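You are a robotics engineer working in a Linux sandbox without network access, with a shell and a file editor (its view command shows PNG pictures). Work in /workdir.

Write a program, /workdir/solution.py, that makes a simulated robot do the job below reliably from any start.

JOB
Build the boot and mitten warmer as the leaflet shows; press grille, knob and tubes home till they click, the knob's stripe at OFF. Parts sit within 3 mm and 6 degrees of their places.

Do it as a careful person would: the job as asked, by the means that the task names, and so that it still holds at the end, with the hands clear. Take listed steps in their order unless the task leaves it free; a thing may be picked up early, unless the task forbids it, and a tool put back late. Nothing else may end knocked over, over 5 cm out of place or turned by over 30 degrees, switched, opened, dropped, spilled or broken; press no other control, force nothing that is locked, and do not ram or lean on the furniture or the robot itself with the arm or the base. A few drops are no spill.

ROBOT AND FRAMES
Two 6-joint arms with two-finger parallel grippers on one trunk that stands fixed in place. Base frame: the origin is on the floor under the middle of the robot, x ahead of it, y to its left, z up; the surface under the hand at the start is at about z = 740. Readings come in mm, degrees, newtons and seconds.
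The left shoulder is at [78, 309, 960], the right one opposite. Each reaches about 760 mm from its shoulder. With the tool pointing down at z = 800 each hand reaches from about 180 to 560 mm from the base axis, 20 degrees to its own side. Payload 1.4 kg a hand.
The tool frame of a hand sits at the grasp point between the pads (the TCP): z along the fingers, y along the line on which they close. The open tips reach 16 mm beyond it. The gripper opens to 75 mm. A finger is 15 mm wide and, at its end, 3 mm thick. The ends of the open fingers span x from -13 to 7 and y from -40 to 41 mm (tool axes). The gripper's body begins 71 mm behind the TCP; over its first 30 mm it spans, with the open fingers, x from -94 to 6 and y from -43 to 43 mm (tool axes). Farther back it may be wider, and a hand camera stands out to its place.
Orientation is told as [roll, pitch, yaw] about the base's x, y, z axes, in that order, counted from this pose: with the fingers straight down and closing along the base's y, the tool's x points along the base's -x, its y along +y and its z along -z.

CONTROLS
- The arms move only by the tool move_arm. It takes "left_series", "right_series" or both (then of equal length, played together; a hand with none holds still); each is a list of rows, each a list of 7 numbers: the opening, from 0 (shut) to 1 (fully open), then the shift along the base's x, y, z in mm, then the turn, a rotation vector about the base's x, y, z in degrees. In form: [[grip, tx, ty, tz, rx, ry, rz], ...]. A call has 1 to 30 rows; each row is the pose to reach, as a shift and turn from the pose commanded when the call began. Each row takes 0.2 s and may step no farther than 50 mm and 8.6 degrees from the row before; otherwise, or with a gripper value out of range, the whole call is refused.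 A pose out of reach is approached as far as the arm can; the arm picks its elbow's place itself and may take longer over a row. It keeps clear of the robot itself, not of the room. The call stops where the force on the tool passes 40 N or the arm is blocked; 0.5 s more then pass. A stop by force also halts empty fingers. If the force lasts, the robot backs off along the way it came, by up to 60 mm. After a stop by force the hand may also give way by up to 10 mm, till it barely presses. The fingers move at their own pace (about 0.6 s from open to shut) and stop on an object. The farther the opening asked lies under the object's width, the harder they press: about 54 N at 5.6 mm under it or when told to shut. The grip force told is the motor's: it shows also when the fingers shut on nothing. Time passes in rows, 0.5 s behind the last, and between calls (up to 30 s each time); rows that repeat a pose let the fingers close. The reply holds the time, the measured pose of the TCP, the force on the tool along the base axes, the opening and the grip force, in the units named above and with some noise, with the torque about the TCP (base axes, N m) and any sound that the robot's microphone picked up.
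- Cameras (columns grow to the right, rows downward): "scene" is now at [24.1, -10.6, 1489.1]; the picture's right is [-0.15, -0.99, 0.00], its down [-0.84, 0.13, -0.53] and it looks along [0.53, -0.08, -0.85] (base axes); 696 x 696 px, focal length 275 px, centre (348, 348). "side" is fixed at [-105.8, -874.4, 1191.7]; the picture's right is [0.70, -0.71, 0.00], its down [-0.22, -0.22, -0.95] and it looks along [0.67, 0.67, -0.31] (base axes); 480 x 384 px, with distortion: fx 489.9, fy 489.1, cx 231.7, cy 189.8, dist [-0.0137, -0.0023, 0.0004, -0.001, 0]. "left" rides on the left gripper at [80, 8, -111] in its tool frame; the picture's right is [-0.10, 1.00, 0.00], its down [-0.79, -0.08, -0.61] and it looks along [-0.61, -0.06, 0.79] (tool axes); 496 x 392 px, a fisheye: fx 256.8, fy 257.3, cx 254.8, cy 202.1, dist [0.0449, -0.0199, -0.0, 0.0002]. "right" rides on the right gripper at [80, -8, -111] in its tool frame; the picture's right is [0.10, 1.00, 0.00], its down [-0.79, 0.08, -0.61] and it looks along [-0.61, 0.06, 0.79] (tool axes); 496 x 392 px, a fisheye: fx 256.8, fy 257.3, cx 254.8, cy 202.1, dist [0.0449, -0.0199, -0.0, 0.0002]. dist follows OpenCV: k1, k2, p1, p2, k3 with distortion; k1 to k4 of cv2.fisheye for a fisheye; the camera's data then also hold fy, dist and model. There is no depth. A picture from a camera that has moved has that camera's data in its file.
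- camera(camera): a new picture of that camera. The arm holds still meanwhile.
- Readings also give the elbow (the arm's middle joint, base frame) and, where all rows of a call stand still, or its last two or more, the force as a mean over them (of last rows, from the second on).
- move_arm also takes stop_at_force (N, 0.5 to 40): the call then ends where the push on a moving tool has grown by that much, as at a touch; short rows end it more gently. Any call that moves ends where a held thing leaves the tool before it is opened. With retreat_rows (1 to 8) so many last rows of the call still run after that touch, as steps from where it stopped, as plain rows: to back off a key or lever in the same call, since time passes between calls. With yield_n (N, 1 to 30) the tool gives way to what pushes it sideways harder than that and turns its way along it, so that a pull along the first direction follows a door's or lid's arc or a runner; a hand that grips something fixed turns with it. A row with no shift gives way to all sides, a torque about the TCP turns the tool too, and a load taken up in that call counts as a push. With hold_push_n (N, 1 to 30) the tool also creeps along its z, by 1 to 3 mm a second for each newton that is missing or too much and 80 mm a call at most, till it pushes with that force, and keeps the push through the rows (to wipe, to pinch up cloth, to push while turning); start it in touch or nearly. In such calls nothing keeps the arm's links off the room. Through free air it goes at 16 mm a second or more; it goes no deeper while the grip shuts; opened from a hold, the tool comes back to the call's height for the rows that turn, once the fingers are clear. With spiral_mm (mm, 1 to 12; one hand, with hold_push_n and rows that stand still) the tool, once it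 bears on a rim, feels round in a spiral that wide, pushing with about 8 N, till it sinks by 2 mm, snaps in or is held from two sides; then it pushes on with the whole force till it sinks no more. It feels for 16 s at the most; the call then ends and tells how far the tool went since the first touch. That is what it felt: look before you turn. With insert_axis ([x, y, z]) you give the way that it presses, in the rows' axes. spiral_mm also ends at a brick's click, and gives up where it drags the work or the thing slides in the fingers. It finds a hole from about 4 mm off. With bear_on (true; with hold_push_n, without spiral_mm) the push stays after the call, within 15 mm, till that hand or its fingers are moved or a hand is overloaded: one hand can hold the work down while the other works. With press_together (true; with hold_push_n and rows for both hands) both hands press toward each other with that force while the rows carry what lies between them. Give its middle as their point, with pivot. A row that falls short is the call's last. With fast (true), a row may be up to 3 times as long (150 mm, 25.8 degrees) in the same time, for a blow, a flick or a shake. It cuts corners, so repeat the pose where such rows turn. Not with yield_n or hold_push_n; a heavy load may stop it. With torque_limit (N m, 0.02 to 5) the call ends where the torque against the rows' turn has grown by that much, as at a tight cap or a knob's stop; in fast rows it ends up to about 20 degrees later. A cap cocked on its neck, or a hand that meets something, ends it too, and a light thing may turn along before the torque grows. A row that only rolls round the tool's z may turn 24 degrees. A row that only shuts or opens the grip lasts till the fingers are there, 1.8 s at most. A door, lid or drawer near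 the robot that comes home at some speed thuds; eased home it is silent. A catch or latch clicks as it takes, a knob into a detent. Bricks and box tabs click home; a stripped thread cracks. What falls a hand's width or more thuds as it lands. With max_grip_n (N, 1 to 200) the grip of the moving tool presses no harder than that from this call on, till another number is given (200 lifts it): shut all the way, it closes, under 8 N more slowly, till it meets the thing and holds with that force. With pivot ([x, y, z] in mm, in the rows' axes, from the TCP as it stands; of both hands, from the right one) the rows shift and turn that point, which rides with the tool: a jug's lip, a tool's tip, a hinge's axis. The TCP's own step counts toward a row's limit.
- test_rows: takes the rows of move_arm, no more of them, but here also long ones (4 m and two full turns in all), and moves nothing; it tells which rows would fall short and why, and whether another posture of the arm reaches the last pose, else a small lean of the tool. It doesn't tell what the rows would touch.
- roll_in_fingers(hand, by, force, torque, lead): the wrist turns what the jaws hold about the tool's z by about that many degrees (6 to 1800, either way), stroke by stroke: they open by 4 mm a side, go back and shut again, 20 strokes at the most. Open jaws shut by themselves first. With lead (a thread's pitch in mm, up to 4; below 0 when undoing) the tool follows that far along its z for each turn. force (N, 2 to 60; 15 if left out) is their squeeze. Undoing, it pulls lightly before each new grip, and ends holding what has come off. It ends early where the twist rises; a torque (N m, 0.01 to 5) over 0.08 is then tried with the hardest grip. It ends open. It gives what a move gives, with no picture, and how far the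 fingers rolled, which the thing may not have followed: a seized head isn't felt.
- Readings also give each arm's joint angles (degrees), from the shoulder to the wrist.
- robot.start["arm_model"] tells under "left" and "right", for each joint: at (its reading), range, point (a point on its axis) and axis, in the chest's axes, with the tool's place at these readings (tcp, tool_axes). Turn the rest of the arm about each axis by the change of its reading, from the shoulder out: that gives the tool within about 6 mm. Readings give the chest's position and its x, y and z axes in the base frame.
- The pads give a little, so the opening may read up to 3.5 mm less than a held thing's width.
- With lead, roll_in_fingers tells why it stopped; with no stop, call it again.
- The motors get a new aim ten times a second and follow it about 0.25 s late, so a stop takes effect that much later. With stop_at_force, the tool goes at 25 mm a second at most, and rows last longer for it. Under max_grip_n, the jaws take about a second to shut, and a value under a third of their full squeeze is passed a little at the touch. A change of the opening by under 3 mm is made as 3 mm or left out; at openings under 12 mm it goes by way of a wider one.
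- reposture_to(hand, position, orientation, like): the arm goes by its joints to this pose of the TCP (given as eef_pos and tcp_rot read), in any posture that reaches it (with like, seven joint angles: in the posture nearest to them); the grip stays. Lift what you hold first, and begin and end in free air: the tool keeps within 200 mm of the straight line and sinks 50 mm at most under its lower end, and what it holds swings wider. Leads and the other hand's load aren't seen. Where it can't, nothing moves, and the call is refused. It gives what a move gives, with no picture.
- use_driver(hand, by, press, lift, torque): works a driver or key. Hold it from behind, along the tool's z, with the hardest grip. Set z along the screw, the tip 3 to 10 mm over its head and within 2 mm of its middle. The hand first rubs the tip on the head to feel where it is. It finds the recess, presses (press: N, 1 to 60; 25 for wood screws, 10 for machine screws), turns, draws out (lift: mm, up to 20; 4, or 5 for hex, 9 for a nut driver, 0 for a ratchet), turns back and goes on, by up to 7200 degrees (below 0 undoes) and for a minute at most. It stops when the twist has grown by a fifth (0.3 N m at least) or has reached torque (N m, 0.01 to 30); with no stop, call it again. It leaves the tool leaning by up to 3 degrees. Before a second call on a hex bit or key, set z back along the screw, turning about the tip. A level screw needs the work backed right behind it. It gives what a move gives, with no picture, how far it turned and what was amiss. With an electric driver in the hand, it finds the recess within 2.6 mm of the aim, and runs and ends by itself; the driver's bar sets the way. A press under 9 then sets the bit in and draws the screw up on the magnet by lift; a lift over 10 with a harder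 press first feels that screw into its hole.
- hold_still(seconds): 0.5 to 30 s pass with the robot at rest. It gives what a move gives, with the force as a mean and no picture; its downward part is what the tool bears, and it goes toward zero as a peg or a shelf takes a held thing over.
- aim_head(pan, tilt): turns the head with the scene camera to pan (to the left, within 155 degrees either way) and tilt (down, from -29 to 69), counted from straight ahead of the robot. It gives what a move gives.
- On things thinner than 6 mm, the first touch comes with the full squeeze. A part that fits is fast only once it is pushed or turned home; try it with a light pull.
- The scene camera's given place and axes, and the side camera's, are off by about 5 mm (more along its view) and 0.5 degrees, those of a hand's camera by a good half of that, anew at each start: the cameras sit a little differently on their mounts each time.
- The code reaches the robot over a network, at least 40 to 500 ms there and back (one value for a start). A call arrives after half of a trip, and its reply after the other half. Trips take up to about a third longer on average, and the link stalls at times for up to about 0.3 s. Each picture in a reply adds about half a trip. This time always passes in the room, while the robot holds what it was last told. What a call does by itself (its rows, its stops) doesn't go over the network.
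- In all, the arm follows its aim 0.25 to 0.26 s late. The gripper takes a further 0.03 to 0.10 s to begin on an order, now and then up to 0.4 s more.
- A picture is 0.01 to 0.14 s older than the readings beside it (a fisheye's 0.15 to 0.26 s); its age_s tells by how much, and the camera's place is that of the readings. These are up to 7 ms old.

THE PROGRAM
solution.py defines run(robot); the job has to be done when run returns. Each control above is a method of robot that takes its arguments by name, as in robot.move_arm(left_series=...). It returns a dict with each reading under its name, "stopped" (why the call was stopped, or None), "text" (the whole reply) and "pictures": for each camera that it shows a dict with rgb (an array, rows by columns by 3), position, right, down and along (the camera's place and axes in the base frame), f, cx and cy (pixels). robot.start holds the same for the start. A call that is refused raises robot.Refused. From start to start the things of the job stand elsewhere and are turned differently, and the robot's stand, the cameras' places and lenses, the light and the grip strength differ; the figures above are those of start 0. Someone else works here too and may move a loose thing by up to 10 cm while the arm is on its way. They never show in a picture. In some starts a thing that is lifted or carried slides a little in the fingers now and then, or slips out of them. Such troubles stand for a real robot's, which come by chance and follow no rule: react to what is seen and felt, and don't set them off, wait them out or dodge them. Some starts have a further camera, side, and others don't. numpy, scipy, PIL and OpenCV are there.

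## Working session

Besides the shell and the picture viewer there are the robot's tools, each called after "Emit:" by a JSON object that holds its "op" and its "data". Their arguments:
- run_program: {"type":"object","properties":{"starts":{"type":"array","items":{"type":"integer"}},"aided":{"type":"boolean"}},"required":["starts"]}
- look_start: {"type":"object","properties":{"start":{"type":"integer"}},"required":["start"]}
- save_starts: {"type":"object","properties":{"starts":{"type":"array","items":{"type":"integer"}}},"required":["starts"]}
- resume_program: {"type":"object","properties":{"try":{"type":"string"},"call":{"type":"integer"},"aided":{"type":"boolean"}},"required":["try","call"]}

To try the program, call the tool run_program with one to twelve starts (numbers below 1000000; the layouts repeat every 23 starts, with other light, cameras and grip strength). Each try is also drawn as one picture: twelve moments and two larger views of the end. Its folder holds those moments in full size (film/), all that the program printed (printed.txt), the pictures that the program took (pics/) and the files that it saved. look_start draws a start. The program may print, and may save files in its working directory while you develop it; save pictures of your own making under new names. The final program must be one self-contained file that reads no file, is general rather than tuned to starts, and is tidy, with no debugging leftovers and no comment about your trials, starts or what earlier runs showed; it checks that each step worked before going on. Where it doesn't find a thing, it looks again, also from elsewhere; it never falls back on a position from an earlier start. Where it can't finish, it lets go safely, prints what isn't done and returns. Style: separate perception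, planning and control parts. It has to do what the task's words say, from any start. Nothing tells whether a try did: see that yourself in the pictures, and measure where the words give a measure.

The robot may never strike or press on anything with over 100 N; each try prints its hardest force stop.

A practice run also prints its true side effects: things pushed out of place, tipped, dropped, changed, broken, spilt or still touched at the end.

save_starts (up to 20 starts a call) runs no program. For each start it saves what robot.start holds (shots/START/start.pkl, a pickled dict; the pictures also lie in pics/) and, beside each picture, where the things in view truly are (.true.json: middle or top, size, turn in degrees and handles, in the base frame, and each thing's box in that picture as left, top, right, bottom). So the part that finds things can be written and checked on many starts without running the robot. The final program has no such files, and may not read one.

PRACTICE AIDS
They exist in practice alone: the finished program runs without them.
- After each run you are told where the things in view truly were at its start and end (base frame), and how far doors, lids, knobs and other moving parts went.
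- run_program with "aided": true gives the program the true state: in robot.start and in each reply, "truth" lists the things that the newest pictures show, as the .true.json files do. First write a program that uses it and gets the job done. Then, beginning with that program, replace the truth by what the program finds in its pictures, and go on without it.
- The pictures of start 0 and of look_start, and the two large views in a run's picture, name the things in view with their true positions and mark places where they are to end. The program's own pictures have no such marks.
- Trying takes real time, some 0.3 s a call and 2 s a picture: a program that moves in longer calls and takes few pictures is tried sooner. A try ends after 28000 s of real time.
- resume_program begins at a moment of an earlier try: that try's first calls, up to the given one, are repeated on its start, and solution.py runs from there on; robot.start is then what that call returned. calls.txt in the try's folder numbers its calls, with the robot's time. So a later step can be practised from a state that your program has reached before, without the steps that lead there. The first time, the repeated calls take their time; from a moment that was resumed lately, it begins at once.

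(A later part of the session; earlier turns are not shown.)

```bash
cd /workdir && wc -l src/*.py dev/harness.py && cat src/a_geometry.py src/b_robot.py
```

```text
   201 src/a_geometry.py
   157 src/b_robot.py
   337 src/c_kit.py
   121 src/d_calibration.py
   307 src/e_vision.py
   335 src/f_perception.py
   373 src/g_planning.py
   209 src/h_control.py
   459 src/i_job.py
   144 dev/harness.py
  2643 total
"""Builds the boot and mitten warmer with a two-armed robot.

Parts of this file: geometry, the models of robot and kit, calibration, perception,
planning, control, and the job itself.  Lengths are in mm, angles in radians unless a
name says degrees, and a pose is a 4 x 4 matrix.
"""
import itertools
from contextlib import suppress
from dataclasses import dataclass
from functools import cache, cached_property, partial

import cv2
import numpy as np
from scipy.spatial.transform import Rotation

# ======================================================================================
# Geometry
# ======================================================================================

UP = np.array([0.0, 0.0, 1.0])
DEG = np.pi / 180


def unit(v):
    v = np.asarray(v, float)
    return v / (np.linalg.norm(v, axis=-1, keepdims=True) + 1e-12)


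def turn(axis, angle):
    """Poses that turn about coordinate axis 0, 1 or 2; the angle may be an array."""
    angle = np.asarray(angle, float)
    i, j = (axis + 1) % 3, (axis + 2) % 3
    T = np.zeros(angle.shape + (4, 4))
    T[..., axis, axis] = T[..., 3, 3] = 1
    T[..., i, i] = T[..., j, j] = np.cos(angle)
    T[..., j, i] = np.sin(angle)
    T[..., i, j] = -np.sin(angle)
    return T


def shift(x, y=None, z=None):
    """Poses that shift by a vector, or by three (arrays of) coordinates."""
    v = np.asarray(x, float) if y is None else np.stack(np.broadcast_arrays(x, y, z), -1)
    T = np.zeros(v.shape[:-1] + (4, 4)) + np.eye(4)
    T[..., :3, 3] = v
    return T


def twist(x):
    """Poses from six numbers: a shift and a rotation vector."""
    x = np.asarray(x, float)
    T = shift(x[..., :3])
    turns = Rotation.from_rotvec(x[..., 3:].reshape(-1, 3)).as_matrix()
    T[..., :3, :3] = turns.reshape(x.shape[:-1] + (3, 3))
    return T


def untwist(T):
    turns = Rotation.from_matrix(T[..., :3, :3].reshape(-1, 3, 3)).as_rotvec()
    return np.concatenate([T[..., :3, 3], turns.reshape(T.shape[:-2] + (3,))], -1)


def inverse(T):
    out = np.zeros_like(T)
    out[..., :3, :3] = np.swapaxes(T[..., :3, :3], -1, -2)
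    out[..., :3, 3] = -(out[..., :3, :3] @ T[..., :3, 3:])[..., 0]
    out[..., 3, 3] = 1
    return out


def apply(T, points):
    """Points (..., M, 3) moved by poses (..., 4, 4)."""
    return np.asarray(points, float) @ np.swapaxes(T[..., :3, :3], -1, -2) + T[..., None, :3, 3]


def origin(T):
    return T[..., :3, 3]


def heading_of(T):
    return np.arctan2(T[..., 1, 0], T[..., 0, 0])


def lean_of(T):
    """The angle between a pose's z axis and the vertical."""
    return np.arccos(np.clip(T[..., 2, 2], -1, 1))


def wrap(angle):
    return (angle + np.pi) % (2 * np.pi) - np.pi


def difference(A, B):
    """The shift and the turn, both in the outer axes, that lead from pose A to pose B."""
    d = untwist(B @ inverse(A))
    d[..., :3] = origin(B) - origin(A)
    return d


def displaced(T, d):
    """Pose T shifted and turned about its own origin, in the outer axes."""
    out = twist(d) @ T
    out[..., :3, 3] = origin(T) + np.asarray(d)[..., :3]
    return out


def between(A, B, shares):
    return displaced(A, np.asarray(shares, float)[:, None] * difference(A, B))


def aligned(T, axis):
    """Pose T turned by the least about its origin so that its z points along an axis."""
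    swing = np.cross(T[:3, 2], unit(axis))
    angle = np.arctan2(np.linalg.norm(swing), T[:3, 2] @ unit(axis))
    about = unit(swing) if np.linalg.norm(swing) > 1e-6 else T[:3, 0]
    return displaced(T, np.r_[0, 0, 0, about * angle])


def spun_like(T, model):
    """Pose T turned about its own z until it differs least from another pose."""
    return shift(origin(T) - origin(model)) @ aligned(model, T[:3, 2])


def variances(mm, degrees):
    """The covariance of a pose from deviations of its shift and turn (one or three each)."""
    return np.diag(np.r_[np.ones(3) * mm, np.ones(3) * DEG * degrees] ** 2)


def carried_over(covariance, frame, point):
    """A covariance given about a frame's origin and in its axes, about a point in outer axes."""
    lever = np.cross(np.eye(3), point - origin(frame)).T
    A = np.block([[np.eye(3), lever], [np.zeros((3, 3)), np.eye(3)]])
    A = A @ np.kron(np.eye(2), frame[:3, :3])
    return A @ covariance @ A.T


def grid(*values):
    """All combinations of the values, as one flat array for each argument."""
    return [g.ravel() for g in np.meshgrid(*values, indexing="ij")]


@dataclass
class Solid:
    """A box (three half sizes) or a cylinder along z (radius and half length)."""
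    pose: np.ndarray
    half: tuple

    def distance(self, points):
        local = np.abs((points - origin(self.pose)) @ self.pose[:3, :3])
        if len(self.half) == 2:
            local = np.stack([np.hypot(local[..., 0], local[..., 1]), local[..., 2]], -1)
        beyond = local - self.half
        return np.linalg.norm(np.maximum(beyond, 0), axis=-1) + np.minimum(beyond.max(-1), 0)

    def hides(self, eye, points, margin):
        """Which points the solid, grown by a margin, hides from an eye."""
        start = (eye - origin(self.pose)) @ self.pose[:3, :3]
        way = (points - eye) @ self.pose[:3, :3] + 1e-9
        half = np.array(self.half) + margin
        flat = slice(0, 3) if len(half) == 3 else slice(2, 3)
        limit = half if len(half) == 3 else half[1]
        middle, span = -start[flat] / way[:, flat], limit / np.abs(way[:, flat])
        enters, leaves = (middle - span).max(1), (middle + span).min(1)
        if len(half) == 2:
            square = (way[:, :2] ** 2).sum(1)
            middle = -(way[:, :2] @ start[:2]) / square
            depth = middle ** 2 - (start[:2] @ start[:2] - half[0] ** 2) / square
            span = np.sign(depth) * np.sqrt(np.abs(depth))
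            enters, leaves = np.maximum(enters, middle - span), np.minimum(leaves, middle + span)
        return np.maximum(enters, 0) < np.minimum(leaves, 1)

    def corners(self):
        """Points whose hull is the solid."""
        if len(self.half) == 2:
            a, z = grid(np.arange(20) * np.pi / 10, [-1, 1])
            local = np.c_[self.half[0] * np.cos(a), self.half[0] * np.sin(a), self.half[1] * z]
        else:
            local = np.stack(grid([-1, 1], [-1, 1], [-1, 1]), -1) * self.half
        return apply(self.pose, local)

    @cached_property
    def bounds(self):
        corners = self.corners()
        return corners.min(0), corners.max(0)


def clearance(centres, radii, solids, enough=30.0):
    """The least gap between each set of balls (..., M, 3) and the solids, up to `enough`."""
    radii = np.broadcast_to(radii, centres.shape[:-1]).ravel()
    points = centres.reshape(-1, 3)
    gaps = np.full(len(points), enough)
    lowest = points[:, 2] - radii - enough
    for solid in solids:
        low, high = solid.bounds
        near = np.flatnonzero(lowest < high[2])
        for k in (0, 1):
            reach = radii[near] + enough + (high[k] - low[k]) / 2
            near = near[np.abs(points[near, k] - (high[k] + low[k]) / 2) < reach]
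        if len(near):
            gaps[near] = np.minimum(gaps[near], solid.distance(points[near]) - radii[near])
    return gaps.reshape(centres.shape[:-1]).min(-1)


# ======================================================================================
# Model of the robot
# ======================================================================================

MIRROR = {"left": -1.0, "right": 1.0}
OTHER = {"left": "right", "right": "left"}
JOINT_LOW = np.array([-100, -60, 20, -88, 2, -118]) * DEG
JOINT_HIGH = np.array([110, 118, 175, 88, 178, 118]) * DEG
STIFFNESS = np.array([80, 80, 80, 10, 10, 10]) * 1000.0      # N mm per radian
FLEX = np.array([6, 7, 6, 5, 4, 4]) / 100       # of the links, as a share of the motors' give
SHOULDER_OFFSET, UPPER_ARM, WRIST_LINK = 20.0, 264.0, 74.0
FOREARM = np.array([-60.0, 0.0, 245.0])
WRIST_TO_TOOL = np.array([44.0, 0.0, 166.3])
LINK_MASSES = ((1.3, (0, 0, 132)), (1.0, (-30, 0, 122)), (0.45, (0, 0, 37)), (0.37, (0, 0, 0)),
               (0.73, (15, 0, 82)))                          # kg, and where it is centred
FULL_OPENING = 75.0
POINTING_DOWN = turn(1, np.pi)
PINCH = np.array([0.0, 0.0, 8.0])           # the spot of the pads that is set on a part
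TRUNK = [Solid(shift(0, 0, 1200), (60, 330)), Solid(shift(50, 0, 875), (120, 425, 22))]


def shoulder(side):
    return np.array([60.0, -300.0 * MIRROR[side], 960.0])


def link_frames(side, q):
    """The frames of the six joints and of the tool, for joint angles (..., 6)."""
    s = MIRROR[side]
    frames = [shift(shoulder(side)) @ turn(2, s * q[..., 0])]
    for j, link in ((1, [SHOULDER_OFFSET, 0, 0]), (2, [0, 0, UPPER_ARM]), (3, FOREARM)):
        frames.append(frames[-1] @ shift(link) @ turn(1, q[..., j]))
    frames.append(frames[-1] @ shift(0, 0, WRIST_LINK) @ turn(0, s * (q[..., 4] - np.pi / 2)))
    frames.append(frames[-1] @ turn(2, s * q[..., 5]))
    frames.append(frames[-1] @ shift(WRIST_TO_TOOL))
    return frames


def forward(side, q):
    return link_frames(side, q)[-1]


def solve_joints(side, T):
    """Joint angles for tool poses; out of reach, the elbow's lies under its limit."""
    s = MIRROR[side]
    wrist = origin(T) - T[..., :3, :3] @ WRIST_TO_TOOL - shoulder(side)
    azimuth = np.arctan2(wrist[..., 1], wrist[..., 0])
    M = turn(2, -azimuth) @ T
    pitch = np.arctan2(M[..., 0, 2], M[..., 2, 2]) % (2 * np.pi)
    u = np.hypot(wrist[..., 0], wrist[..., 1]) - SHOULDER_OFFSET - WRIST_LINK * np.sin(pitch)
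    v = wrist[..., 2] - WRIST_LINK * np.cos(pitch)
    fore = np.linalg.norm(FOREARM)
    cosine = (u * u + v * v - UPPER_ARM ** 2 - fore ** 2) / (2 * UPPER_ARM * fore)
    bend = np.arccos(np.clip(cosine, -1, 1))
    lift = np.arctan2(u, v) - np.arctan2(fore * np.sin(bend), UPPER_ARM + fore * np.cos(bend))
    elbow = bend + np.arctan2(-FOREARM[0], FOREARM[2])
    return np.stack([s * azimuth, lift, elbow, pitch - lift - elbow,
                     np.pi / 2 + s * np.arcsin(np.clip(-M[..., 1, 2], -1, 1)),
                     s * np.arctan2(M[..., 1, 0], M[..., 1, 1])], -1)


def joint_margin(q):
    """How many degrees the joints are from their limits; a nearly straight elbow counts less."""
    room = np.minimum(q - JOINT_LOW, JOINT_HIGH - q) / DEG
    room[..., 2] = np.minimum(room[..., 2], ((q[..., 2] - JOINT_LOW[2]) / DEG - 2) / 2)
    return room.min(-1)


def joint_axes(side, frames):
    s = MIRROR[side]
    return [sign * frames[j][..., :3, axis]
            for j, (axis, sign) in enumerate(((2, s), (1, 1), (1, 1), (1, 1), (0, s), (2, s)))]


def joint_torques(side, q, force, point):
    """The joint torques (N mm) with which the hand exerts a force at a point."""
    frames = link_frames(side, q)
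    return np.array([axis @ np.cross(point - origin(frames[j]), force)
                     for j, axis in enumerate(joint_axes(side, frames))])


def gravity_torques(side, q):
    """Roughly the torques (N m) that the arm's own weight puts on its joints."""
    frames = link_frames(side, q)
    axes = joint_axes(side, frames)
    torques, weight, moment = np.zeros(q.shape), 0, 0
    for j, (mass, centre) in reversed(list(enumerate(LINK_MASSES, 1))):
        weight += 9.81 * mass
        moment = moment + 9.81 * mass * apply(frames[j], [centre])[..., 0, :]
        lever = (moment - weight * origin(frames[j])) / 1000
        torques[..., j] = axes[j][..., 1] * lever[..., 0] - axes[j][..., 0] * lever[..., 1]
    return torques


def tool_pose(heading, tilt):
    """The tool at the origin, its fingers leaning from straight down towards a heading."""
    return turn(2, heading) @ turn(1, -np.asarray(tilt, float)) @ POINTING_DOWN


def finger_thickness(z):
    return np.interp(z, [-50, 16], [25, 3])


def finger_balls():
    """Balls (x, y, z, radius) that fill a finger, y counted outwards from its pad."""
    balls = []
    for z in (14.5, 11, 6, 0, -7, -15, -24, -35, -48, -61):
        r = min(finger_thickness(z) / 2, 12)
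        back = np.interp(z, [-58, -36, 8, 16], [-94, -50, -14, -7])
        count = int(np.ceil((7 - back - 2 * r) / max(1.6 * r, 5))) + 1
        balls += [(x, r, z, r) for x in np.linspace(back + r, 7 - r, count)]
    return np.array(balls)


FINGER_BALLS = finger_balls()


def nominal_camera(side):
    """The hand camera's pose in the tool frame as designed."""
    s = -MIRROR[side]
    axes = np.array([[-0.0973 * s, 0.9953, 0], [-0.787, -0.0766 * s, -0.612],
                     [-0.6095, -0.0595 * s, 0.7905]]).T
    T = shift(80, 8 * s, -111.5)
    T[:3, :3] = Rotation.from_matrix(axes).as_matrix()
    return T


def hand_balls(side, opening):
    """Centres, in the tool frame, and radii of balls that fill the hand and its camera.

    With several openings, there is a set of centres for each.
    """
    fingers = np.r_[FINGER_BALLS, FINGER_BALLS * [1, -1, 1, 1]]
    body = [(x, y, -80, 13) for x in (-83, -57, -31, -5) for y in (-32, -11, 11, 32)]
    body += [(-44, 0, z, 32) for z in (-105, -130, -155)] + [(-84, 0, -100, 20)]
    body += [(x, -8 * MIRROR[side], -119, 9) for x in (-4, 12, 28, 44, 60)]
    camera = apply(nominal_camera(side), np.stack(grid([-6, 6], [-6, 6], [-14, -2]), -1))
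    balls = np.r_[fingers, body, np.c_[camera, np.full(8, 7.5)]]
    apart = np.zeros((len(balls), 3))
    apart[:len(fingers), 1] = np.sign(fingers[:, 1]) / 2
    return balls[:, :3] + np.multiply.outer(opening, apart), balls[:, 3]


LINK_BALLS = (
    (1, [(0, 0, z, 42) for z in (90, 150, 210)] + [(0, 0, 264, 58)]),
    (2, [(-55, 0, z, 40) for z in (10, 60, 110, 160, 205)] + [(-60, 0, 245, 45)]),
    (3, [(-62, 0, 74, 40), (-35, 0, 55, 38), (0, 0, 35, 38), (0, 0, 74, 42)]),
)


def link_balls(side, q):
    """Centres and radii of balls that fill the arm between shoulder and hand."""
    frames = link_frames(side, q)
    centres = [apply(frames[j], np.array(balls)[:, :3]) for j, balls in LINK_BALLS]
    radii = np.array([ball[3] for _, balls in LINK_BALLS for ball in balls], float)
    return np.concatenate(centres, -2), radii
```

```bash
cd /workdir && cat src/c_kit.py src/d_calibration.py
```

```text
# ======================================================================================
# Model of the kit
# ======================================================================================

TABLE_HEIGHT = 740.0
TABLE = Solid(shift(700, 0, TABLE_HEIGHT - 100), (900, 1200, 100))
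WORK_AREA = np.array([[180.0, -760.0], [1000.0, 760.0]])      # where things are looked for


class Shape:
    """A body made of convex pieces, each given by points whose hull it is."""

    def __init__(self, colour, hulls, seeds):
        self.colour, self.hulls = colour, hulls
        self.seeds = np.stack(grid([-seeds, 0, seeds], [-seeds, 0, seeds], 0), -1)

    def outwards(self, points, directions, eye):
        return unit(np.cross(points - eye, directions))

    def core(self, pose, outline):
        """Points that are seen well within the outline."""
        return (outline[::2] + origin(pose)) / 2

    def contours(self, pose, eye):
        """Like the outline, with any edges that show within it."""
        return self.outline(pose, eye)

    def outline(self, pose, eye, count=120):
        """Points on the outline as an eye sees it, and its direction there, anticlockwise."""
        along = unit(origin(pose) - eye)
        across = unit(np.cross(along, [0.01, 1, 0.02]))
        axes = np.array([across, np.cross(across, along), along]).T

        def flatten(points):
            local = (points - eye) @ axes
            return local[:, :2] / np.maximum(local[:, 2:], 1)

        loops = []
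        for hull in self.hulls:
            points = apply(pose, hull)
            order = cv2.convexHull(np.float32(1000 * flatten(points)), returnPoints=False)[:, 0]
            loops.append(points[np.r_[order, order[0]]])
        flats = [flatten(loop) for loop in loops]
        lengths = [np.r_[0, np.cumsum(np.linalg.norm(np.diff(f, axis=0), axis=1))] for f in flats]
        step = max(length[-1] for length in lengths) / count
        points, directions = [], []
        for loop, length in zip(loops, lengths):
            at = np.interp(np.arange(step / 2, length[-1], step), length, np.arange(len(loop)))
            k = at.astype(int)
            way = loop[k + 1] - loop[k]
            spots = loop[k] + (at - k)[:, None] * way
            outside = np.ones(len(k), bool)
            for other, flat in zip(loops, flats):
                if other is not loop:
                    normals = unit(np.diff(flat, axis=0)[:, ::-1] * [1, -1])
                    beyond = ((flatten(spots)[:, None] - flat[:-1]) * normals).sum(-1).max(1)
                    outside &= beyond > step / 4
            points.append(spots[outside])
            directions.append(unit(way[outside]))
        return np.concatenate(points), np.concatenate(directions)


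class Block(Shape):
    """A box that stands on the table, with its origin in the middle of its top."""

    def __init__(self, colour, size, clutter=0.0):
        self.half, self.clutter = np.array(size) / 2, clutter
        self.top = TABLE_HEIGHT + size[2]
        super().__init__(colour, [Solid(shift(0, 0, -self.half[2]), self.half).corners()], 20)

    def solids(self, pose):
        """The box, and a bar for the pegs or other clutter along its top."""
        box = Solid(pose @ shift(0, 0, -self.half[2]), self.half)
        bar = Solid(pose, (self.half[0] - 22, 13, self.clutter))
        return [box, bar] if self.clutter else [box]

    def stances(self):
        return shift(0, 0, self.top) @ turn(2, np.arange(0, 180, 5) * DEG)


class Plate(Block):
    """A block that is known by the outline of its top and of the holes (x, y, radius) in it."""

    def __init__(self, colour, size, holes):
        super().__init__(colour, size)
        corners = np.array([(1, -1, 0), (1, 1, 0), (-1, 1, 0), (-1, -1, 0)]) * self.half
        points, directions = [], []
        for a, b in zip(corners, np.roll(corners, -1, 0)):
            points.append(np.linspace(a, b, int(np.linalg.norm(b - a) / 5))[1:-1])
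            directions.append(np.tile(unit(b - a), (len(points[-1]), 1)))
        angles = np.arange(0, 360, 9) * DEG
        spokes = np.c_[np.cos(angles), np.sin(angles), 0 * angles]
        for x, y, radius in holes:
            points.append([x, y, 0] + radius * spokes)
            directions.append(np.cross(spokes, UP))
        self.points, self.directions = np.concatenate(points), np.concatenate(directions)

    def outline(self, pose, eye, count=120):
        every = 1 if count > 100 else 4
        return apply(pose, self.points[::every]), self.directions[::every] @ pose[:3, :3].T

    def outwards(self, points, directions, eye):
        return np.cross(directions, UP)

    def core(self, pose, outline):
        return apply(pose, np.c_[np.arange(-140, 141, 20), np.full(15, 5), np.zeros(15)])

    def stances(self):
        return shift(0, 0, self.top) @ turn(2, np.arange(0, 360, 5) * DEG)


class Tent(Shape):
    """A folded card that stands on the table, with its origin in the middle of its front."""

    def __init__(self, colour, width, height, lean):
        self.half, self.lean = np.array([0, width / 2, height / 2]), lean
        super().__init__(colour, [Solid(np.eye(4), self.half).corners()], 40)

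    def solids(self, pose):
        return [Solid(pose @ shift(45, 0, 0), self.half + [52, 8, 8])]

    def stances(self):
        return (turn(2, np.arange(-45, 46, 3) * DEG)
                @ shift(0, 0, TABLE_HEIGHT + self.half[2] * np.cos(self.lean)) @ turn(1, self.lean))


class Kind(Shape):
    """A turned part, its origin halfway up its axis.

    Each profile lists (radius, height) of a convex piece; `holds` are the heights at which
    the pads may take it, and `width` is its diameter there.
    """

    def __init__(self, name, colour, profiles, width, holds):
        self.name, self.width = name, width
        self.length = max(z for profile in profiles for _, z in profile)
        self.radius = max(r for profile in profiles for r, _ in profile)
        self.holds = np.array(holds) - self.length / 2
        self.profiles = [np.array(profile, float) - [0, self.length / 2] for profile in profiles]
        angles = np.arange(48) * np.pi / 24
        spokes = np.c_[np.cos(angles), np.sin(angles), 0 * angles]
        super().__init__(colour, [np.concatenate([r * spokes + z * UP for r, z in profile])
                                  for profile in self.profiles], 5)

    def solids(self, pose):
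        return [Solid(pose @ shift(0, 0, (p[0, 1] + p[-1, 1]) / 2),
                      (p[:, 0].max(), (p[-1, 1] - p[0, 1]) / 2)) for p in self.profiles]

    def balls(self):
        """Centres and radii of balls that fill the part."""
        balls = []
        for profile in self.profiles:
            radius, low, high = profile[:, 0].max(), profile[0, 1], profile[-1, 1]
            r = min(radius, (high - low) / 2, 8)
            for z, a in zip(*grid(np.linspace(low + r, high - r, int((high - low) / 16) + 1),
                                  np.arange(8) * np.pi / 4)):
                balls.append(((radius - r) * np.cos(a), (radius - r) * np.sin(a), z, r))
        return np.array(balls)[:, :3], np.array(balls)[:, 3]

    def standing(self):
        return shift(0, 0, TABLE_HEIGHT + self.length / 2)

    def lying(self, headings):
        return shift(0, 0, TABLE_HEIGHT + self.radius) @ turn(2, headings) @ turn(1, np.pi / 2)

    def stances(self):
        """How the part is laid out at first, over the origin."""
        return self.standing()[None]

    def fallen_stances(self):
        return self.lying(np.arange(0, 360 if self.length > 2 * self.radius else 0, 10) * DEG)


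class Tube(Kind):
    BORE = 13.0

    def __init__(self, name, colour, length, holds):
        super().__init__(name, colour, [[(15.8, 0), (15.8, length)]], 31.5, holds)

    def stances(self):
        return shift(0, 0, 2) @ self.lying(np.arange(0, 180, 7.5) * DEG)

    def fallen_stances(self):
        return self.standing()[None]

    def contours(self, pose, eye):
        """The outline, the near mouth, and what shows of the far mouth through it."""
        points, directions = self.outline(pose, eye)
        eye = apply(inverse(pose), [eye])[0]
        if abs(eye[2]) < self.length / 2 + 0.25 * np.hypot(eye[0], eye[1]):
            return points, directions
        sense = np.sign(eye[2])
        angles = np.arange(0, 360, 6) * DEG
        spokes = np.c_[np.cos(angles), np.sin(angles), 0 * angles]
        near, far = (self.BORE * spokes + end * self.length / 2 * UP for end in (sense, -sense))
        through = far + (eye - far) * self.length / (abs(eye[2]) + self.length / 2)
        shown = np.hypot(through[:, 0], through[:, 1]) < self.BORE - 1.5
        round_it = sense * np.cross(spokes, UP) @ pose[:3, :3].T
        return (np.concatenate([points, apply(pose, near), apply(pose, far[shown])]),
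                np.concatenate([directions, round_it, round_it[shown]]))


SPIGOT = [(11, 0), (12, 2), (12, 18)]
IMPELLER = Kind("impeller", "yellow", [[(21.8, 0), (21.8, 3), (18, 8)], [(6.8, 6), (6.8, 26)]],
                13, [20, 23])
GRILLE = Kind("grille", "teal", [[(22.5, 0), (24, 2), (24, 7)], [(27.7, 6.5), (27.7, 21)]],
              55, [13, 16, 18.5])
KNOB = Kind("knob", "red", [[(15.6, 0), (15.6, 17), (13.6, 19)]], 31, [11, 14, 16.5])
CARTRIDGE = Kind("cartridge", "dark", [[(11.6, 0), (12.85, 2), (12.85, 40)]], 25, [31, 34, 37])
SHORT_TUBE = Tube("short tube", "grey", 90, [45, 57, 69, 80])
LONG_TUBE = Tube("long tube", "dark", 135, [68, 84, 99, 113, 125])
MITTEN = Kind("mitten nozzle", "blue",
              [SPIGOT, [(17.2, 17.5), (17.4, 34), (14.2, 62), (12.5, 70), (9.4, 75), (4.5, 78)]],
              34, [28, 36, 44, 53])
BOOT = Kind("boot nozzle", "orange",
            [SPIGOT, [(16, 17.5), (19.7, 22), (22.3, 28), (22.9, 44), (21.1, 56), (17.2, 64),
                      (10.5, 67), (2, 68.6)]], 45, [34, 40, 46, 53])
TUBES = (SHORT_TUBE, LONG_TUBE)

WELL, SHAFT = (-95.0, -34.0), (105.0, -34.0)
CARTRIDGE_HOLES = [(-20.0, -34.0), (36.0, -34.0)]
MIDDLE_SOCKETS = [(-37.0, 38.0), (37.0, 38.0)]
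OUTER_SOCKETS = [(-111.0, 38.0), (111.0, 38.0)]
BASE = Plate("white", (298, 147.8, 55),
             [(*WELL, 24.4)] + [(*hole, 13.05) for hole in CARTRIDGE_HOLES]
             + [(*hole, 15.9) for hole in MIDDLE_SOCKETS + OUTER_SOCKETS])
TUBE_BOARD = Block("pine", (250, 70, 12), clutter=14)
NOZZLE_RACK = Block("pine", (250, 70, 18))
LEAFLET = Tent("white", 420, 301, 30.5 * DEG)


@dataclass(eq=False)
class Seat:
    """The place of one part; heights count from the base's top."""
    kind: Kind
    spot: tuple
    bottom: float           # of the part when it is home
    depth: float            # how far it sinks from where it first can touch
    clicks: bool = False
    on: "Seat" = None       # the seat of the part that carries it
    recess: float = 0.0     # how far the fingertips may follow the part into the base

    def pose(self):
        """In the base's frame; the knob's stripe, its x axis, points to OFF."""
        return shift(*self.spot, self.bottom + self.kind.length / 2) @ turn(2, np.pi / 2)


def leaflet_steps():
    """The seats in the leaflet's order; those within one list may be filled in any order."""
    short = [Seat(SHORT_TUBE, spot, -20, 20, True) for spot in MIDDLE_SOCKETS]
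    long = [Seat(LONG_TUBE, spot, -20, 20, True) for spot in OUTER_SOCKETS]
    return [[Seat(IMPELLER, WELL, -20, 20, recess=14)],
            [Seat(GRILLE, WELL, -6, 6, True)],
            [Seat(KNOB, SHAFT, 1, 11, True)],
            [Seat(CARTRIDGE, spot, -20, 20) for spot in CARTRIDGE_HOLES],
            short, [Seat(MITTEN, tube.spot, 53, 17, on=tube) for tube in short],
            long, [Seat(BOOT, tube.spot, 98, 17, on=tube) for tube in long]]


@dataclass(eq=False)
class Thing:
    """One thing in the room; its pose is None while nobody knows where it is."""
    shape: Shape
    pose: np.ndarray = None
    doubt: np.ndarray = None        # the covariance of its pose, once measured from close by
    last_place: np.ndarray = None   # where it was before it was lost
    seat: Seat = None
    held: bool = False
    clicked: bool = False

    def rest_at(self, pose, seat=None):
        self.pose, self.seat, self.doubt, self.held, self.clicked = pose, seat, None, False, False

    def lose(self):
        if self.pose is not None:
            self.last_place = origin(self.pose)
        self.rest_at(None)


class World:
    """What is believed about the things on the table."""

    def __init__(self, steps):
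        self.base = Thing(BASE)
        self.parts = [Thing(seat.kind) for step in steps for seat in step]
        self.fixtures = [Thing(LEAFLET), Thing(NOZZLE_RACK), Thing(TUBE_BOARD)]
        self.table_edge = None          # corners of the table top, anticlockwise

    def spots(self, area, step, inset=0.0):
        """A grid over an area (two corners) of the table, at height 0."""
        spots = np.stack(grid(*(np.arange(a, b + 1, step) for a, b in area.T), 0), -1)
        if self.table_edge is not None:
            for a, b in zip(self.table_edge, np.roll(self.table_edge, -1, 0)):
                spots = spots[(spots[:, :2] - a) @ unit([a[1] - b[1], b[0] - a[0]]) > inset]
        return spots

    def raised(self, spots):
        """The same spots, set on top of the base or the boards where these lie."""
        spots = spots.copy()
        for thing in self.known(self.parts):
            if isinstance(thing.shape, Block):
                local = np.abs(apply(inverse(thing.pose), spots))
                spots[(local < thing.shape.half)[:, :2].all(1), 2] = thing.shape.top - TABLE_HEIGHT
        return spots

    def known(self, without=()):
        return [thing for thing in [self.base] + self.fixtures + self.parts
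                if thing.pose is not None and thing not in without]

    def loose(self, kind=None):
        return [part for part in self.parts
                if part.seat is None and not part.held and kind in (None, part.shape)]

    def part_in(self, seat):
        return next((part for part in self.parts if seat and part.seat is seat), None)

    def solids(self, without=()):
        solids = [solid for thing in self.known(without) for solid in thing.shape.solids(thing.pose)]
        if self.base.pose is not None and not any(part.seat for part in self.parts if part.shape is KNOB):
            solids.append(Solid(self.base.pose @ shift(*SHAFT, 6), (3, 6)))
        return solids

    def place_base(self, pose):
        """Moves the base, and with it all that is built in."""
        for part in self.parts:
            if part.seat:
                part.pose = pose @ inverse(self.base.pose) @ part.pose
        self.base.pose = pose

    def goal(self, seat):
        """The pose that a part is to have in a seat."""
        carrier = self.part_in(seat.on)
        if carrier is None:
            return self.base.pose @ seat.pose()
        return carrier.pose @ inverse(seat.on.pose()) @ seat.pose()


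# ======================================================================================
# Calibration: where arms, cameras and base truly are
# ======================================================================================

def spread(mm, degrees):
    return np.sqrt(np.diag(variances(mm, degrees)))


class Calibration:
    """A Kalman filter for the errors of both arms and of the cameras, and for the base's pose.

    The world is the frame in which the table is level and the base stood where the head
    camera first saw it.  Methods that take a state `x` also take a stack of states.
    """

    ARM_ERRORS = {
        "mount": spread(9, 1.3),
        "offset": np.full(6, 2.0) * DEG,
        "sag": np.array([0, 0.05, 0.08, 0.15, 0.15, 0.15]) * DEG,         # per N m
        "play": np.array([0.1, 0.02, 0.02, 0.05, 0.05, 0.05]) * DEG,
        "tool": spread(1.5, 0.3),
        "camera": spread(2.5, 0.35),
        "wander": spread(0.5, 0.12),               # what is left over, and changes with posture
    }
    USUAL_SAG = np.array([0, 0.04, 0.1, 0.2, 0.2, 0]) * DEG
    USUAL_PLAY = np.array([-0.13, 0, 0, 0, 0, 0]) * DEG

    def __init__(self):
        blocks = {(side, name): size for side in MIRROR for name, size in self.ARM_ERRORS.items()}
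        blocks.update(scene=spread(6, 0.6), base=spread(0, 0))
        self.at = {key: slice(6 * k, 6 * k + 6) for k, key in enumerate(blocks)}
        self.x = np.zeros(6 * len(blocks))
        self.P = np.diag(np.concatenate(list(blocks.values())) ** 2)
        self.first_base = np.eye(4)
        self.last_posture = {side: np.zeros(6) for side in MIRROR}

    def error(self, key, x=None):
        return (self.x if x is None else x)[..., self.at[key]]

    def base(self, x=None):
        return displaced(self.first_base, self.error("base", x))

    def joint_errors(self, side, q, play, x=None):
        return (self.error((side, "offset"), x)
                + (self.error((side, "sag"), x) + self.USUAL_SAG) * gravity_torques(side, q)
                + (self.error((side, "play"), x) + self.USUAL_PLAY) * play)

    def ends(self, side, x=None):
        """The corrections that come before and after the arm's nominal chain."""
        centre = shift(shoulder(side))
        return (centre @ twist(self.error((side, "mount"), x)) @ inverse(centre),
                twist(self.error((side, "tool"), x) + self.error((side, "wander"), x)))

    def tool(self, side, q, play=0, x=None):
        """The true pose of the tool for joint readings."""
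        before, after = self.ends(side, x)
        return before @ forward(side, q + self.joint_errors(side, q, play, x)) @ after

    def joints(self, side, T, play=0):
        """The joint readings at which the tool truly has a pose."""
        before, after = self.ends(side)
        q = solve_joints(side, inverse(before) @ T @ inverse(after))
        return q - self.joint_errors(side, q, play)

    def link_balls(self, side, q):
        centres, radii = link_balls(side, q + self.joint_errors(side, q, 0))
        return apply(self.ends(side)[0], centres), radii

    def hand_camera(self, side, q, play, x=None):
        mount = nominal_camera(side) @ twist(self.error((side, "camera"), x))
        return self.tool(side, q, play, x) @ mount

    def scene_camera(self, told, x=None):
        return told @ twist(self.error("scene", x))

    def doubt_base(self, mm, degrees):
        """Allows for the base having slid on the table."""
        self.P[self.at["base"], self.at["base"]] += variances((mm, mm, 0), (0, 0, degrees))

    def move_base(self, pose):
        """Takes the base to have been put down near a new pose."""
        self.first_base = pose
        self.x[self.at["base"]] = 0
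        self.P[self.at["base"], :] = self.P[:, self.at["base"]] = 0

    def note_posture(self, side, q):
        """Forgets as much of the arm's wandering error as it has moved since the last picture."""
        kept = np.exp(-np.abs(q - self.last_posture[side]).max() / (20 * DEG))
        self.last_posture[side] = q
        at = self.at[side, "wander"]
        self.x[at] *= kept
        self.P[at, :] *= kept
        self.P[:, at] *= kept
        self.P[at, at] += (1 - kept ** 2) * np.diag(self.ARM_ERRORS["wander"] ** 2)

    def linearise(self, appears, x):
        """A predicted pose at state x, and how it changes with the state."""
        poses = appears(np.vstack([x, x + 1e-4 * np.eye(len(x))]))
        return poses[0], difference(poses[0], poses[1:]).T / 1e-4

    def uncertainty(self, appears):
        H = self.linearise(appears, self.x)[1]
        return H @ self.P @ H.T

    def surprise(self, appears, seen, covariance):
        """By how many standard deviations a seen pose differs from what was expected."""
        expected, H = self.linearise(appears, self.x)
        miss = difference(expected, seen)
        return np.sqrt(miss @ np.linalg.solve(H @ self.P @ H.T + covariance, miss))

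    def observe(self, appears, seen, covariance):
        """Takes in a seen pose, which the function `appears` predicts from the state."""
        x = self.x
        for _ in range(3):
            expected, H = self.linearise(appears, x)
            gain = self.P @ H.T @ np.linalg.inv(H @ self.P @ H.T + covariance)
            x = self.x + gain @ (difference(expected, seen) + H @ (x - self.x))
        kept = np.eye(len(x)) - gain @ H
        self.x, self.P = x, kept @ self.P @ kept.T + gain @ covariance @ gain.T
```

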